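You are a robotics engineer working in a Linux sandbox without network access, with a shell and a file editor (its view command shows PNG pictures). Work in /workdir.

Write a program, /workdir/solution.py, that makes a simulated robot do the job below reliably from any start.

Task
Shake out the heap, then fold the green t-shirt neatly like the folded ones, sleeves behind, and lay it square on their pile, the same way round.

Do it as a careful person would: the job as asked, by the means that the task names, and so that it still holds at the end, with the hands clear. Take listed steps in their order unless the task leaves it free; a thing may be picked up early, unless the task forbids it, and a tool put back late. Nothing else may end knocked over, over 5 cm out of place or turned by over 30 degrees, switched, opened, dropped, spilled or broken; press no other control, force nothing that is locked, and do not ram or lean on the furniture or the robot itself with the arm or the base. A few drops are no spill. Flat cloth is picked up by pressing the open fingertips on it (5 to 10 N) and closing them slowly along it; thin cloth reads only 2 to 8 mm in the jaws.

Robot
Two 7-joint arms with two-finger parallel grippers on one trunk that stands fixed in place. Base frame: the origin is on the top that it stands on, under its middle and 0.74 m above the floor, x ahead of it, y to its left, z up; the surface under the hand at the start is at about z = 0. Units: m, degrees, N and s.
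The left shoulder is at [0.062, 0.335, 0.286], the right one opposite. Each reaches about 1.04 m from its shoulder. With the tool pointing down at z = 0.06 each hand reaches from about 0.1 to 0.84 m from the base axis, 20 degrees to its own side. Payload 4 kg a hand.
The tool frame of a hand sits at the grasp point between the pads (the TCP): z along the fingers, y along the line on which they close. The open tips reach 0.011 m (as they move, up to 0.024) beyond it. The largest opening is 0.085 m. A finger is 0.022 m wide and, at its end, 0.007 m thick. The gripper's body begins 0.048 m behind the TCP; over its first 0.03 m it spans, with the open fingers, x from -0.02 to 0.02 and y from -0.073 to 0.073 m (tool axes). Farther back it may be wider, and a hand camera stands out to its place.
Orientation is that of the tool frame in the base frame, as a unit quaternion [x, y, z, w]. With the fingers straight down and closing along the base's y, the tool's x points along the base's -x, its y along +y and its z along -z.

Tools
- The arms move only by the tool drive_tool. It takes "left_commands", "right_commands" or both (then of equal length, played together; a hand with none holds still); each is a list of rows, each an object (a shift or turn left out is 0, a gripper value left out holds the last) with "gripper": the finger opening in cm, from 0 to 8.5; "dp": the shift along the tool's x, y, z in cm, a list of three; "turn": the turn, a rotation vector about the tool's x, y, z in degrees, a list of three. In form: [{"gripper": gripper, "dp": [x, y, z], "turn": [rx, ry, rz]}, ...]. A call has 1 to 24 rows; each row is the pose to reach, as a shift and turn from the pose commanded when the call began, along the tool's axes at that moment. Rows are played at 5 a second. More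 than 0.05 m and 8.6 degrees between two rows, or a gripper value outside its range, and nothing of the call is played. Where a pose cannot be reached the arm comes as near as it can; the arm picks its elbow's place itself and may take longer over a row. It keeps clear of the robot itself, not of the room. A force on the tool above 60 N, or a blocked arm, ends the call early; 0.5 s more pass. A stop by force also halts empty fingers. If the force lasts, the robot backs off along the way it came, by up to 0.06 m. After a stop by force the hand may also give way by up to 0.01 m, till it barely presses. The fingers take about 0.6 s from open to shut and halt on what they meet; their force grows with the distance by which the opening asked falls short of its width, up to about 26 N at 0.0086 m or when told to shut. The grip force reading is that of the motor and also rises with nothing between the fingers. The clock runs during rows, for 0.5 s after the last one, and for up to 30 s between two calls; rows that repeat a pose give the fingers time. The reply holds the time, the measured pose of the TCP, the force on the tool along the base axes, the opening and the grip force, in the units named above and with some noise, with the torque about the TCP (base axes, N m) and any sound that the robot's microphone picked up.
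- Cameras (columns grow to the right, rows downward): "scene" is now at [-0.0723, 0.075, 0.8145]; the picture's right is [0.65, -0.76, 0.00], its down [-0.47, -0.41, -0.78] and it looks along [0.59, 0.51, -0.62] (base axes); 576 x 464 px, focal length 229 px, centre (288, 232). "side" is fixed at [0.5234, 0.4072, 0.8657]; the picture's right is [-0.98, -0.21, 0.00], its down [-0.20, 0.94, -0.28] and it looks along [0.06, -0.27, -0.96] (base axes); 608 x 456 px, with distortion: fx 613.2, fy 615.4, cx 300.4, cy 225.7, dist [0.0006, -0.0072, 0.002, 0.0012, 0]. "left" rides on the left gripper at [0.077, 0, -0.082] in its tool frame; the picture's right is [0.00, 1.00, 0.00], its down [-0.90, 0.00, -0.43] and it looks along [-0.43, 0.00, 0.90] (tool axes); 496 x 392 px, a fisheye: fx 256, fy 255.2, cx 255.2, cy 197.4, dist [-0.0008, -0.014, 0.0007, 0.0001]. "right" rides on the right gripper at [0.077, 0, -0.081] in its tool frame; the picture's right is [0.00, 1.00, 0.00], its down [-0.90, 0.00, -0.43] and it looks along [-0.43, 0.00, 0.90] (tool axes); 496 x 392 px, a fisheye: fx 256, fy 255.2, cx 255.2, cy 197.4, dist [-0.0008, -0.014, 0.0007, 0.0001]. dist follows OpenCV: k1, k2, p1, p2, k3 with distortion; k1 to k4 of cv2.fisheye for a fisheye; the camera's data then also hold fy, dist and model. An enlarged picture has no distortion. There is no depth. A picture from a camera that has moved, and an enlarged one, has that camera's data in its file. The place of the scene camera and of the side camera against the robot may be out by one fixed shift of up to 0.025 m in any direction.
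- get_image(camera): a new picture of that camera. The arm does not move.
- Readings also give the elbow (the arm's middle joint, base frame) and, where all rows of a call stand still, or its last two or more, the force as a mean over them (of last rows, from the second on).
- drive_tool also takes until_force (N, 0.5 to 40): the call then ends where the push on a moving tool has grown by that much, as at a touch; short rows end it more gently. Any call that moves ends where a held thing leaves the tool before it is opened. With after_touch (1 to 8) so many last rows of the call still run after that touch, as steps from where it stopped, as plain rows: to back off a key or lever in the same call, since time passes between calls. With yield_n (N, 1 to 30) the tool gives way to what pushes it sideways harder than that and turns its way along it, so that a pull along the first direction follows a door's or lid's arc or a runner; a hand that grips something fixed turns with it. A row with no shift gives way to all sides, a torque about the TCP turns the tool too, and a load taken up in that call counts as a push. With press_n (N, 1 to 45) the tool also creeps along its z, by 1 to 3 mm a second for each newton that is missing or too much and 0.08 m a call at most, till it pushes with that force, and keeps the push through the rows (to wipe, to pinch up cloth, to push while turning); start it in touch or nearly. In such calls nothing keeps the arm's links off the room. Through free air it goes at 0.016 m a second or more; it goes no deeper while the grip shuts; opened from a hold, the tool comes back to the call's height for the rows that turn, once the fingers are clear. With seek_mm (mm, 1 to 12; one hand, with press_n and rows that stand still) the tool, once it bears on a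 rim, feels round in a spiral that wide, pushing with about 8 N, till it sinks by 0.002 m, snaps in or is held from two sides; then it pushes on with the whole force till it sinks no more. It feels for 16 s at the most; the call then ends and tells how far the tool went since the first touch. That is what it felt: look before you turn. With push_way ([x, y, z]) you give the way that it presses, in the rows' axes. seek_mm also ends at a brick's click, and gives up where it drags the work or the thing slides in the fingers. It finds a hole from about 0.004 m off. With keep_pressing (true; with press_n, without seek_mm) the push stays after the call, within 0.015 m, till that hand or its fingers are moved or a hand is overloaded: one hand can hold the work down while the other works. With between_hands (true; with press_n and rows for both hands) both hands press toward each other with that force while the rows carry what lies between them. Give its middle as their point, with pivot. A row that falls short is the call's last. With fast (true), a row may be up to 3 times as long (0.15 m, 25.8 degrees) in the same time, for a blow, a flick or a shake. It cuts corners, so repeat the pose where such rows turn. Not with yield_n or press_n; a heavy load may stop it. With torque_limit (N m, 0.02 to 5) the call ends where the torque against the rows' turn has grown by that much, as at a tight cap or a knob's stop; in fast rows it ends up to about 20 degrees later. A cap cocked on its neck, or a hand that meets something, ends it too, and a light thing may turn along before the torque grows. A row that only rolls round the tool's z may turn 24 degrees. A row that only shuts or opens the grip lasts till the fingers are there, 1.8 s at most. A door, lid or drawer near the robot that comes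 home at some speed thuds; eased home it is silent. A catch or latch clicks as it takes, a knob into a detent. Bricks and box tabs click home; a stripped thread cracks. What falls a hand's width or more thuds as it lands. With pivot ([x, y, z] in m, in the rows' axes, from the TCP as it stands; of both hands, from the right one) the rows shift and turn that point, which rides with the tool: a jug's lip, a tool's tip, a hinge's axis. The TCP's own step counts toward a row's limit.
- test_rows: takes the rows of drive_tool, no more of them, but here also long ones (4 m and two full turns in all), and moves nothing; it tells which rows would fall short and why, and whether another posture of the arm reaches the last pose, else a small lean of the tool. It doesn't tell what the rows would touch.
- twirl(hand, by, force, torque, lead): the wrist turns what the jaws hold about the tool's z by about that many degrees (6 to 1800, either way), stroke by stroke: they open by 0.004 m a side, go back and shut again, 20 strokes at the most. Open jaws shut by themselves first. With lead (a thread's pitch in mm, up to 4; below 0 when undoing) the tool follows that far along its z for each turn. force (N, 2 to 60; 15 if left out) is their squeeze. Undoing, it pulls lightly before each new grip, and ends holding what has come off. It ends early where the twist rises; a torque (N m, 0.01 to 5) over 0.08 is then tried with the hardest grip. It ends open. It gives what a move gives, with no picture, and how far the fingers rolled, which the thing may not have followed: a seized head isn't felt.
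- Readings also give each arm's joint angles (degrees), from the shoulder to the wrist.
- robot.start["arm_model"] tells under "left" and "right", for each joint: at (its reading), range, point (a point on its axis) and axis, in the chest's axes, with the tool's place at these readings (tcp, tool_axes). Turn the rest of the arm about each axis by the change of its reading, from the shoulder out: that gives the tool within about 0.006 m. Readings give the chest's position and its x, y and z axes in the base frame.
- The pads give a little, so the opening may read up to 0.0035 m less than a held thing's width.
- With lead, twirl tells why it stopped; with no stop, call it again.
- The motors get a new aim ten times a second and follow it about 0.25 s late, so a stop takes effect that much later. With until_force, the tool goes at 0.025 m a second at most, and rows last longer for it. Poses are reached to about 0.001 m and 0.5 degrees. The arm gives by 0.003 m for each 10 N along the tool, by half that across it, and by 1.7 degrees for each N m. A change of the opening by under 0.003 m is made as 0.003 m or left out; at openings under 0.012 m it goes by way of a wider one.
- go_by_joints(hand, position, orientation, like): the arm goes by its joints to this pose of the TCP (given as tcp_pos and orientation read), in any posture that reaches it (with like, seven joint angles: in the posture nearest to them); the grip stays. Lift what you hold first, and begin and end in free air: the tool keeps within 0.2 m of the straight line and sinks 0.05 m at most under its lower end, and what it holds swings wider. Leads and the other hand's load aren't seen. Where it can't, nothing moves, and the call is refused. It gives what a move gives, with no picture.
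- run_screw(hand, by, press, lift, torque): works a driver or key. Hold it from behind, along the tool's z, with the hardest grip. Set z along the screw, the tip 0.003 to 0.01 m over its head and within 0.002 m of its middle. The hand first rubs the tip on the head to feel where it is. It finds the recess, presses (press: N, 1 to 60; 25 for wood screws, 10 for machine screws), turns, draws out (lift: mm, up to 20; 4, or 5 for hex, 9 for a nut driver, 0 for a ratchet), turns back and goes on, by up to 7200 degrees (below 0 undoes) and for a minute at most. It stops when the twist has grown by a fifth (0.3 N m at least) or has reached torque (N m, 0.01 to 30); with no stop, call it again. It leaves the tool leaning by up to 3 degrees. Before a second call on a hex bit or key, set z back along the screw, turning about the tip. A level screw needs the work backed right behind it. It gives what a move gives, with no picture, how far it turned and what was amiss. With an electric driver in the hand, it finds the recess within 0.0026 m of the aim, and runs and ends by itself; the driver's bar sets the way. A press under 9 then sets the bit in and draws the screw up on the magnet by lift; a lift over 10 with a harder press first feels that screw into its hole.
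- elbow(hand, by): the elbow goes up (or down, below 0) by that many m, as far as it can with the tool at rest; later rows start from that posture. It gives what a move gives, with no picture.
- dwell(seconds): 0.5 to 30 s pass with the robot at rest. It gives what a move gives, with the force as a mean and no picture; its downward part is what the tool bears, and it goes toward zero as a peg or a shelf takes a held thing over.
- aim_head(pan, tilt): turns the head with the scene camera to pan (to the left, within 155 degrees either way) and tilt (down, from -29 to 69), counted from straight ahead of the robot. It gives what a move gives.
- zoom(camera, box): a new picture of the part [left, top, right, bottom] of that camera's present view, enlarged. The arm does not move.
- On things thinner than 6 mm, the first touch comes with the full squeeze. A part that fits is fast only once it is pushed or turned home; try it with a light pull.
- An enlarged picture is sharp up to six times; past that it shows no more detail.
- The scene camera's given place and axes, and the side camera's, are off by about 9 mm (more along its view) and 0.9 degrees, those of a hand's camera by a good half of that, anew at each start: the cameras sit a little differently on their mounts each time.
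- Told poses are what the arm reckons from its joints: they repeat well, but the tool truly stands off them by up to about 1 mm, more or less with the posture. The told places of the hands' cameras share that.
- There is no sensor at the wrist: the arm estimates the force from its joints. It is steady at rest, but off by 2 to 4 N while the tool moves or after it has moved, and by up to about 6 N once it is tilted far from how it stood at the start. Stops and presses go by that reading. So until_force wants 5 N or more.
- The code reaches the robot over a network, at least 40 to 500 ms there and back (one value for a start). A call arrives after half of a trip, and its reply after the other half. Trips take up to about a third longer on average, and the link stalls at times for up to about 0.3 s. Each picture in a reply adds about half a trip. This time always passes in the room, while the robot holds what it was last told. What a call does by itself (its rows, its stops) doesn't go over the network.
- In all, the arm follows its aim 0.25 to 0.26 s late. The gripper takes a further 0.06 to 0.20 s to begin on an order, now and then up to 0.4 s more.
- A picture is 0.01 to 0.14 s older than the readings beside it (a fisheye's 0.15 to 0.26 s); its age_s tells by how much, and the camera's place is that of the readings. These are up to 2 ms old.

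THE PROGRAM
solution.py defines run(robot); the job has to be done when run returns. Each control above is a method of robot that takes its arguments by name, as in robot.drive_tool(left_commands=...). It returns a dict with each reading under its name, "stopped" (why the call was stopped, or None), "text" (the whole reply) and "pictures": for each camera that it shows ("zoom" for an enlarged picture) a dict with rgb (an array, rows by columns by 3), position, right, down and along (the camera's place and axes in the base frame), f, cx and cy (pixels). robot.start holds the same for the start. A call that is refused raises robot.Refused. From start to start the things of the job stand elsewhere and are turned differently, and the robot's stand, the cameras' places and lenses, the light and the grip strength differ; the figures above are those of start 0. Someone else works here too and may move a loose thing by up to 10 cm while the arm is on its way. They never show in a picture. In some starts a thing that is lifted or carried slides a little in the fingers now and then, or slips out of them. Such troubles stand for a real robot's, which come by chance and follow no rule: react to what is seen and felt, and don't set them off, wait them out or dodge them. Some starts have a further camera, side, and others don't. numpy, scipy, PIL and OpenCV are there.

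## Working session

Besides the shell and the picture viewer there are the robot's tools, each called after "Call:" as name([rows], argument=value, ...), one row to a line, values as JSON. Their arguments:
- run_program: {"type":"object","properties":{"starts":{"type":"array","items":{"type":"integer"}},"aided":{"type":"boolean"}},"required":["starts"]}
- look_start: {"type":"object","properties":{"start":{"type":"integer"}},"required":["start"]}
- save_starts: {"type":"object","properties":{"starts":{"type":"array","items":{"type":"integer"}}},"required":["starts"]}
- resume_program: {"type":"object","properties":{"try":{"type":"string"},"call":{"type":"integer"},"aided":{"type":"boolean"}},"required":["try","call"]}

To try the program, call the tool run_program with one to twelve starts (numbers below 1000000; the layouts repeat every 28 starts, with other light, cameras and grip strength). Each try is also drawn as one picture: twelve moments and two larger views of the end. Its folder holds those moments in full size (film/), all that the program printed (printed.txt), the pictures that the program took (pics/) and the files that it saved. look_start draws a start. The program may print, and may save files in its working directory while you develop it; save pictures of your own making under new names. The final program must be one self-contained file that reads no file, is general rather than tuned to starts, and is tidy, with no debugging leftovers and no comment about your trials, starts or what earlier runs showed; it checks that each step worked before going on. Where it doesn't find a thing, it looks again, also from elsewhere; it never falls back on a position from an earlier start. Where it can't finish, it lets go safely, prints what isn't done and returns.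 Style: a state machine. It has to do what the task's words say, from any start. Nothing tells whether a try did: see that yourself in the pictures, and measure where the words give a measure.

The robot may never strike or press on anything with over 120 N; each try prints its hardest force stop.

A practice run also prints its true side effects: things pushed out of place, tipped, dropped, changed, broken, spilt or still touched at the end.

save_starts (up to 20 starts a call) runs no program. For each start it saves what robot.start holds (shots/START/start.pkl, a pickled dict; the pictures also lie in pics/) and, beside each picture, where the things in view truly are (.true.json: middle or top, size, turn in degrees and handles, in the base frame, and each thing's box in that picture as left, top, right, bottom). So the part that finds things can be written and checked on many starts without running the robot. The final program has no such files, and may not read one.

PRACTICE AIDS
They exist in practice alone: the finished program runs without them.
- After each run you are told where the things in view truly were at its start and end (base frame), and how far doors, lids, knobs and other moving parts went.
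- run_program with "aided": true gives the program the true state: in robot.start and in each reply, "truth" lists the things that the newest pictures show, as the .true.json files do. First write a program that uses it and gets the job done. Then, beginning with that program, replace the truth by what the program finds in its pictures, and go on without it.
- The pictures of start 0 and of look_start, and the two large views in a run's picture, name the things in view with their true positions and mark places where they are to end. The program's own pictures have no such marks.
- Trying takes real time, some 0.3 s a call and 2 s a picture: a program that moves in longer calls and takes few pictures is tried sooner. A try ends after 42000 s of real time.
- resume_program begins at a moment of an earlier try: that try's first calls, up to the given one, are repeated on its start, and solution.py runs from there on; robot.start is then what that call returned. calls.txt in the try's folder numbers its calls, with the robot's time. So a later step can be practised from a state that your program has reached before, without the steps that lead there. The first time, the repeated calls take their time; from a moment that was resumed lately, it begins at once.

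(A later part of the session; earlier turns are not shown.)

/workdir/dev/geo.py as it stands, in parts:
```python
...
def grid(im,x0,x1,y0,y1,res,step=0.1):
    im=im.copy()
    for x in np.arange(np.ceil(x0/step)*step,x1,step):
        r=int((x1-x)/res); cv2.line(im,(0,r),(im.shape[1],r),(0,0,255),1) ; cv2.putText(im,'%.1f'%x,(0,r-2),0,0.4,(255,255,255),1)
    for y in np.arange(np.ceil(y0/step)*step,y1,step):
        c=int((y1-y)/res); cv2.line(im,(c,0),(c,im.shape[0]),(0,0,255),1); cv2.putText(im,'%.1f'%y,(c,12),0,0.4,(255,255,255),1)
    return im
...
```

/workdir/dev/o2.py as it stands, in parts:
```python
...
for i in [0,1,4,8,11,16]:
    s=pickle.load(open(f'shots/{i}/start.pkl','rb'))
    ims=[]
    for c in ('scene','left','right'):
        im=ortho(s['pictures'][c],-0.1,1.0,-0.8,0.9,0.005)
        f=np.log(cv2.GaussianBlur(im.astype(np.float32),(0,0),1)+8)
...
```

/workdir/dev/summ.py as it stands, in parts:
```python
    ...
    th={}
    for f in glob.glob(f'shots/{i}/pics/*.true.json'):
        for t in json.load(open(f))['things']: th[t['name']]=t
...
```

View /workdir/view/o.jpg

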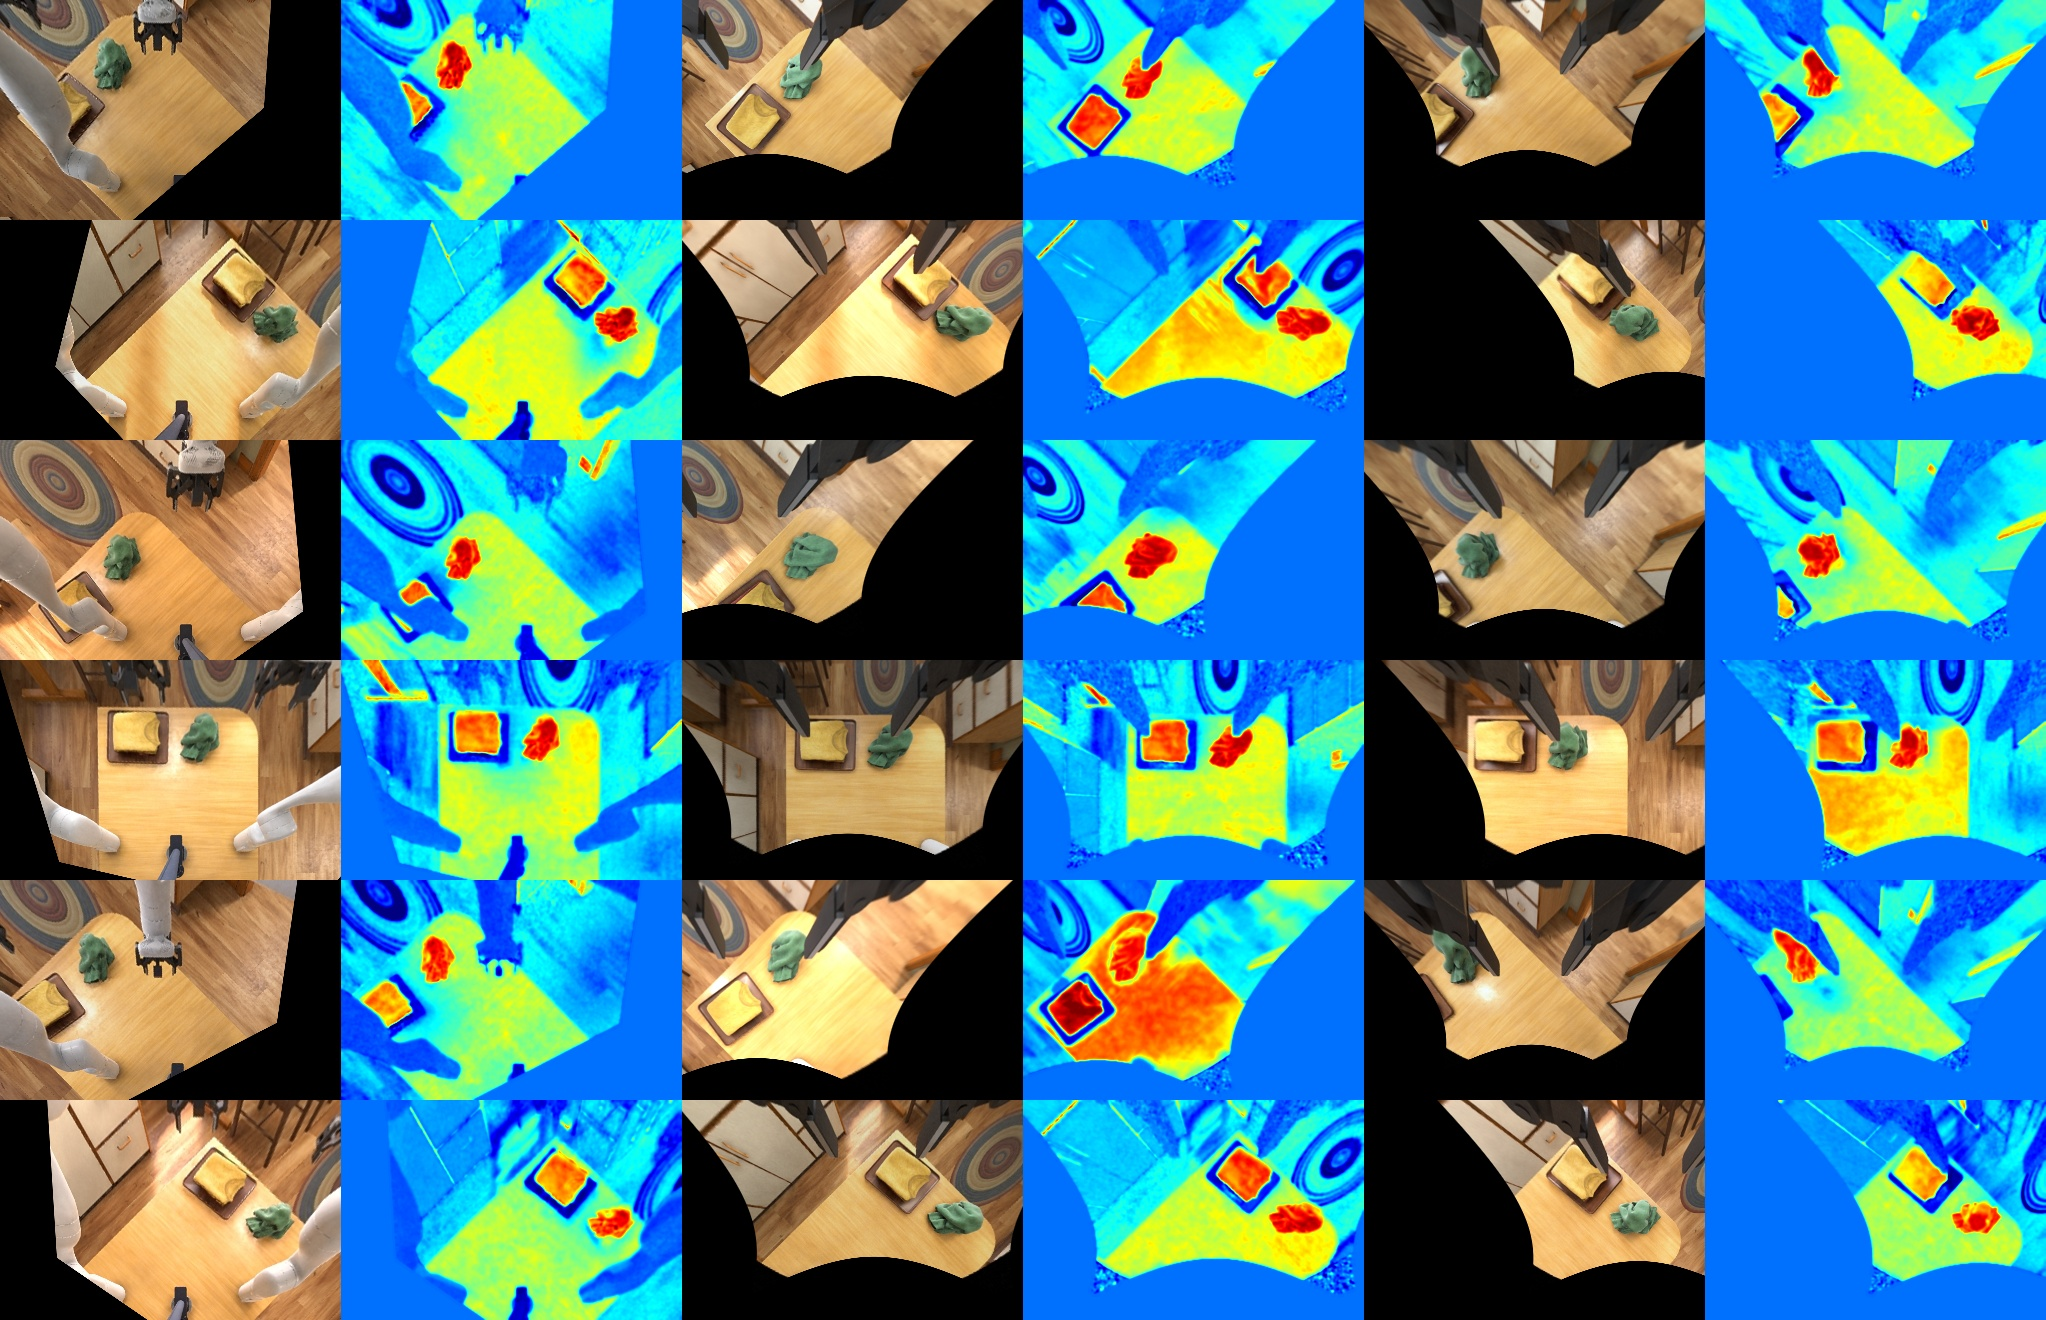

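```bash
cd /workdir; cat > dev/vis.py <<'E'
import math
import numpy as np
import cv2
from scipy.spatial.transform import Rotation as Rot


def unit(deg):
    a = np.radians(deg)
    return np.stack([np.cos(a), np.sin(a)], -1)


def angle_of(v):
    return math.degrees(math.atan2(v[1], v[0]))


def wrap(deg):
    return (deg + 180.0) % 360.0 - 180.0


def turned(points, deg):
    c, s = unit(deg)
    return np.asarray(points, float) @ np.array([[c, s], [-s, c]])


class Grid:
    """A top-down raster of the base frame: columns run along x, rows along y."""

    def __init__(self, low, high, res):
        self.low, self.res = np.array(low, float), res
        self.cols, self.rows = np.ceil((np.array(high) - self.low) / res).astype(int)
        self.xy = self.world(np.stack(np.meshgrid(np.arange(self.cols), np.arange(self.rows)), -1))

    @classmethod
    def around(cls, centre, half, res):
        return cls(np.array(centre[:2]) - half, np.array(centre[:2]) + half, res)

    def world(self, cells):
        return self.low + np.asarray(cells) * self.res

    def cells(self, xy):
        return (np.asarray(xy) - self.low) / self.res

    def read(self, image, xy):
        c = np.rint(self.cells(xy)).astype(int)
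        return image[np.clip(c[..., 1], 0, self.rows - 1), np.clip(c[..., 0], 0, self.cols - 1)]

    def fill(self, *polygons):
        mask = np.zeros((self.rows, self.cols), np.uint8)
        for p in polygons:
            cv2.fillPoly(mask, [np.rint(self.cells(p) * 16).astype(np.int32)], 1, shift=4)
        return mask

    def depth(self, mask):
        """Distance to the mask's edge, above zero inside."""
        m = mask.astype(np.uint8)
        inner = cv2.distanceTransform(m, cv2.DIST_L2, 5)
        outer = cv2.distanceTransform(1 - m, cv2.DIST_L2, 5)
        return np.where(m > 0, inner - 0.5, 0.5 - outer) * self.res


class View:
    """A picture with its camera; fix is a shift and a turn of the camera in its own axes."""

    def __init__(self, pic, fix=None):
        self.pic, self.rgb = pic, np.asarray(pic['rgb'])
        self.axes = Rot.from_matrix(np.array([pic['right'], pic['down'], pic['along']], float).T).as_matrix()
        self.at = np.array(pic['position'], float)
        if fix is not None:
            self.at = self.at + self.axes @ fix[:3]
            self.axes = self.axes @ Rot.from_rotvec(fix[3:]).as_matrix()
        self.focal = np.array([pic['f'], pic.get('fy', pic['f'])], float)
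        self.centre = np.array([pic['cx'], pic['cy']], float) - 0.5
        self.fisheye = pic.get('model') == 'fisheye'

    def _bend(self, theta):
        k, t2 = self.pic['dist'], theta * theta
        return 1 + t2 * (k[0] + t2 * (k[1] + t2 * (k[2] + t2 * k[3])))

    def pixels(self, points):
        d = (np.asarray(points, float) - self.at) @ self.axes
        if self.fisheye:
            r = np.maximum(np.hypot(d[..., 0], d[..., 1]), 1e-9)
            theta = np.arctan2(r, d[..., 2])
            scale, seen = theta * self._bend(theta) / r, theta < 1.0
        else:
            scale, seen = 1 / np.maximum(d[..., 2], 1e-3), d[..., 2] > 0.02
        return np.where(seen[..., None], self.centre + self.focal * d[..., :2] * scale[..., None], -1e4)

    def rays(self, pixels):
        """Unit rays through the pixels, in the camera's own axes."""
        q = (np.asarray(pixels, float) - self.centre) / self.focal
        r = np.maximum(np.linalg.norm(q, axis=-1, keepdims=True), 1e-9)
        theta = np.arctan(r)
        if self.fisheye:
            theta = r
            for _ in range(5):
                theta = r / self._bend(theta)
        return np.concatenate([q / r * np.sin(theta), np.cos(theta)], -1)

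    def on_plane(self, pixels, z):
        d = self.rays(pixels) @ self.axes.T
        return self.at[:2] + d[..., :2] * (z - self.at[2]) / np.minimum(d[..., 2:], -1e-6)

    def top_down(self, grid, z=0.0):
        """The picture laid onto the plane at height z, and where it has anything to show."""
        uv = self.pixels(np.dstack([grid.xy, np.full(grid.xy.shape[:2], z)])).astype(np.float32)
        rows, cols = self.rgb.shape[:2]
        seen = (uv[..., 0] > 1) & (uv[..., 0] < cols - 2) & (uv[..., 1] > 1) & (uv[..., 1] < rows - 2)
        return cv2.remap(self.rgb, uv[..., 0], uv[..., 1], cv2.INTER_LINEAR), seen


def log_colour(rgb, blur=1.0):
    return np.log(cv2.GaussianBlur(rgb.astype(np.float32), (0, 0), blur) + 8.0)


def green_mask(rgb, blur=0.8):
    c = log_colour(rgb, blur)
    return (c[..., 1] - c[..., 0] > 0.07) & (c[..., 1] - c[..., 2] > 0.03) & (rgb[..., 1] > 22)


def yellowness(rgb):
    c = log_colour(rgb)
    return c[..., 1] - 0.5 * (c[..., 0] + c[..., 2])


def warm_mask(rgb):
    c = log_colour(rgb)
    return (c[..., 0] - c[..., 2] > 0.25) & (rgb[..., 0] > 40)


def blobs(mask):
    count, labels, stats, _ = cv2.connectedComponentsWithStats(mask.astype(np.uint8))
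    return [labels == i for i in sorted(range(1, count), key=lambda i: -stats[i, cv2.CC_STAT_AREA])[:4]]


def rectangle(centre, size, deg):
    return np.asarray(centre) + turned(np.array([[1, 1], [-1, 1], [-1, -1], [1, -1]]) * np.array(size) / 2, deg)


ROOM = Grid((-0.3, -1.0), (1.1, 1.0), 0.01)
TRAY_SIZE = (0.30, 0.25)


def find_tray(view):
    """The best dark frame round a lighter pile: (score, centre, direction of the long side)."""
    rgb, seen = view.top_down(ROOM, 0.015)
    tint = np.where(seen, yellowness(rgb), 0).astype(np.float32)
    kernel = Grid.around((0, 0), 0.225, ROOM.res)
    kernel = Grid(kernel.low + 0.005, -kernel.low, ROOM.res)
    best = (-1.0, None, 0.0)
    for deg in range(0, 180, 6):
        def mean(centre, size):
            k = kernel.fill(rectangle(turned(centre, deg), size, deg)).astype(np.float32)
            return cv2.filter2D(tint, -1, k / k.sum())
        a, b = np.array(TRAY_SIZE) / 2 - 0.012
        sides = [mean((a, 0), (0.01, 2 * b)), mean((-a, 0), (0.01, 2 * b)),
                 mean((0, b), (2 * a, 0.01)), mean((0, -b), (2 * a, 0.01))]
        score = mean((0, 0), (0.19, 0.15)) - 0.5 * np.max(sides, 0) - 0.5 * np.mean(sides, 0)
        score[np.linalg.norm(ROOM.xy, axis=-1) > 1.0] = -1
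        row, col = np.unravel_index(score.argmax(), score.shape)
        if score[row, col] > best[0]:
            best = (float(score[row, col]), ROOM.xy[row, col], float(deg))
    return best


def find_table(views, known):
    """The table as a rectangle that holds the robot's foot and the known points."""
    votes = np.zeros((ROOM.rows, ROOM.cols), np.float32)
    inner = ROOM.fill(cv2.convexHull(np.float32([(0, 0), *known]))[:, 0]) > 0
    for view in views:
        rgb, seen = view.top_down(ROOM)
        seen &= warm_mask(rgb)
        if (seen & inner).sum() > 100:
            tint = yellowness(rgb)
            votes += seen * np.clip((tint - np.median(tint[seen & inner]) + 0.065) / 0.03, -1, 1)
    votes = np.where(inner, 1, np.clip(votes, -1, 1) - 0.1).astype(np.float32)
    local = Grid((0, -0.9), (1.1, 0.9), 0.01)
    middle, best = local.rows // 2, None
    ahead = angle_of(np.mean(known, 0))
    for deg in np.arange(ahead - 45, ahead + 45, 1.0):
        sums = ROOM.read(votes, turned(local.xy, deg)).cumsum(1)
        left, right = sums[middle:].cumsum(0), sums[middle - 1::-1].cumsum(0)
        total = left.max(0) + right.max(0)
        far = int(total.argmax())
        if best is None or total[far] > best[0]:
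            best = (total[far], deg, far * 0.01, left[:, far].argmax() * 0.01, -0.01 - right[:, far].argmax() * 0.01)
    _, deg, far, left, right = best
    cut = 0.07
    return turned([(-0.3, left), (far - cut, left), (far, left - cut), (far, right + cut), (far - cut, right), (-0.3, right)], deg)


def find_green(views):
    """Where the largest green patch within reach lies, roughly."""
    found = []
    for view in views:
        rgb, seen = view.top_down(ROOM, 0.03)
        near = (np.linalg.norm(ROOM.xy, axis=-1) < 1.0) & (ROOM.xy[..., 0] > -0.1)
        for blob in blobs(green_mask(rgb, 0.5) & seen & near)[:1]:
            if blob.sum() * ROOM.res ** 2 > 0.004:
                found.append(ROOM.xy[blob].mean(0))
    return np.median(found, 0) if found else None
E
cat > dev/t1.py <<'E'
import sys; sys.path.insert(0,'dev')
from vis import *
import pickle, json, glob, time
ims=[]; out={}
for i in range(28):
    s=pickle.load(open(f'shots/{i}/start.pkl','rb'))
    th={}
    for f in glob.glob(f'shots/{i}/pics/*.true.json'):
        for t in json.load(open(f))['things']: th[t['name']]=t
    vs=[View(s['pictures'][c]) for c in ('scene','left','right')]
    t0=time.time()
    tr=[find_tray(v) for v in vs]; t1=time.time()
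    b=max(tr,key=lambda t:t[0]); g=find_green(vs)
    tab=find_table(vs,[g,*rectangle(b[1],TRAY_SIZE,b[2])]); t2=time.time()
    T=th.get('laundry tray')
    print(i,[round(t[0],2) for t in tr],[(t[1]-T['centre'][:2]).round(2) for t in tr] if T else '',(b[2]-T['yaw'])%180 if T else '',(g-th['green t-shirt']['centre'][:2]).round(2),'w %.2f'%np.linalg.norm(tab[0]-tab[-1]),'%.1f %.1f'%(t1-t0,t2-t1))
    G=Grid((-0.2,-0.9),(1.0,0.9),0.006)
    im=vs[0].top_down(G)[0].copy()
    for p,c in ((tab,(255,0,0)),(rectangle(b[1],TRAY_SIZE,b[2]),(0,0,255))): cv2.polylines(im,[G.cells(p).astype(np.int32)],True,c,1)
    im=im.transpose(1,0,2)[::-1,::-1,::-1].copy(); cv2.putText(im,str(i),(5,20),0,0.7,(255,255,255),2); ims.append(im)
    out[i]=dict(table=tab,tray=b,green=g)
pickle.dump(out,open('dev/layouts.pkl','wb'))
ims+=[ims[0]*0]*2
cv2.imwrite('view/o.jpg',np.vstack([np.hstack(ims[r:r+6]) for r in range(0,30,6)]))
E
python3 dev/t1.py
```

```text
0 [0.13, 0.23, 0.15] [array([ 0.27, -0.22]), array([-0., -0.]), array([ 0.22, -0.19])] 88.0 [-0.01  0.01] w 1.75 0.7 0.1
1 [0.17, 0.18, 0.12]   [-0.  0.] w 0.80 0.7 0.1
2 [0.15, 0.23, 0.13] [array([-0.02, -0.01]), array([ 0.01, -0.01]), array([ 0.28, -0.22])] 89.0 [-0.01  0.  ] w 0.85 0.7 0.1
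3 [0.17, 0.19, 0.15] [array([0.04, 0.01]), array([-0.01, -0.01]), array([ 0.24, -0.25])] 94.0 [ 0.01 -0.  ] w 0.80 0.7 0.0
4 [0.12, 0.12, 0.15] [array([ 0.22, -0.26]), array([ 0.24, -0.25]), array([ 0.24, -0.22])] 150.0 [-0.01 -0.01] w 1.50 0.7 0.0
5 [0.12, 0.21, 0.16] [array([ 0.21, -0.22]), array([-0.01,  0.  ]), array([ 0.25, -0.21])] 88.0 [-0.02 -0.  ] w 0.82 0.6 0.0
6 [0.19, 0.2, 0.17] [array([ 0.01, -0.  ]), array([0.02, 0.01]), array([0.02, 0.02])] 91.0 [0. 0.] w 0.82 0.6 0.0
7 [0.16, 0.2, 0.17] [array([-0.02, -0.  ]), array([ 0.01, -0.  ]), array([0.04, 0.01])] 88.0 [-0.  0.] w 0.80 0.7 0.0
8 [0.17, 0.19, 0.18] [array([0.06, 0.02]), array([ 0.02, -0.01]), array([0.02, 0.03])] 92.0 [-0.01  0.01] w 0.80 0.7 0.0
9 [0.16, 0.18, 0.14] [array([0.02, 0.03]), array([ 0.01, -0.  ]), array([0.02, 0.02])] 84.0 [-0. -0.] w 0.83 0.6 0.0
10 [0.19, 0.16, 0.18] [array([0.06, 0.04]), array([-0.,  0.]), array([0.03, 0.03])] 176.0 [-0.  0.] w 0.78 0.6 0.0
11 [0.17, 0.27, 0.13] [array([0.03, 0.02]), array([0.01, 0.  ]), array([ 0.24, -0.2 ])] 95.0 [-0.01  0.01] w 0.81 0.6 0.0
12 [0.15, 0.15, 0.13]   [ 0.01 -0.  ] w 1.54 0.6 0.0
13 [0.2, 0.23, 0.12] [array([0.01, 0.02]), array([-0.01,  0.  ]), array([ 0.21, -0.22])] 92.0 [-0.01  0.01] w 0.80 0.6 0.0
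14 [0.13, 0.23, 0.15] [array([ 0.2 , -0.24]), array([0., 0.]), array([ 0.24, -0.21])] 93.0 [-0. -0.] w 1.60 0.6 0.0
15 [0.09, 0.12, 0.14] [array([ 0.2 , -0.27]), array([ 0.  , -0.01]), array([ 0.24, -0.25])] 165.0 [-0.   -0.02] w 1.51 0.6 0.0
16 [0.19, 0.17, 0.15] [array([-0.  , -0.02]), array([ 0.03, -0.02]), array([0.02, 0.01])] 5.0 [0. 0.] w 0.81 0.6 0.0
17 [0.12, 0.1, 0.14] [array([ 0.28, -0.21]), array([ 0.27, -0.22]), array([ 0.29, -0.18])] 150.0 [ 0.01 -0.  ] w 1.59 0.6 0.0
18 [0.16, 0.17, 0.15] [array([0.06, 0.02]), array([0., 0.]), array([ 0.04, -0.27])] 86.0 [-0.01  0.02] w 0.81 0.6 0.0
19 [0.16, 0.22, 0.11] [array([0.02, 0.02]), array([-0.  ,  0.01]), array([ 0.24, -0.2 ])] 92.0 [-0.01  0.01] w 0.83 0.6 0.0
20 [0.18, 0.22, 0.15] [array([0.02, 0.03]), array([0., 0.]), array([ 0.22, -0.19])] 94.0 [-0. -0.] w 0.82 0.6 0.0
21 [0.19, 0.18, 0.13] [array([ 0.  , -0.03]), array([0.02, 0.  ]), array([-0.01, -0.32])] 97.0 [-0.   -0.01] w 0.93 0.6 0.0
22 [0.13, 0.11, 0.16] [array([ 0.03, -0.02]), array([ 0.28, -0.23]), array([ 0.29, -0.23])] 147.0 [ 0.   -0.01] w 0.81 0.6 0.0
23 [0.19, 0.21, 0.14] [array([0.01, 0.02]), array([-0.01, -0.01]), array([ 0.29, -0.18])] 91.0 [-0.   -0.01] w 0.81 0.6 0.0
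24 [0.16, 0.23, 0.19] [array([0.02, 0.02]), array([ 0.01, -0.  ]), array([ 0.23, -0.18])] 90.0 [-0.01  0.01] w 1.16 0.6 0.0
25 [0.17, 0.2, 0.13] [array([ 0.05, -0.  ]), array([0.01, 0.01]), array([ 0.03, -0.01])] 92.0 [0.01 0.  ] w 0.83 0.6 0.0
26 [0.11, 0.18, 0.18] [array([ 0.3 , -0.22]), array([ 0.01, -0.  ]), array([ 0.31, -0.22])] 93.0 [-0. -0.] w 0.82 0.6 0.0
27 [0.16, 0.16, 0.13] [array([-0.21, -0.29]), array([ 0.  , -0.01]), array([0.01, 0.04])] 157.0 [0.   0.01] w 1.45 0.6 0.0
```

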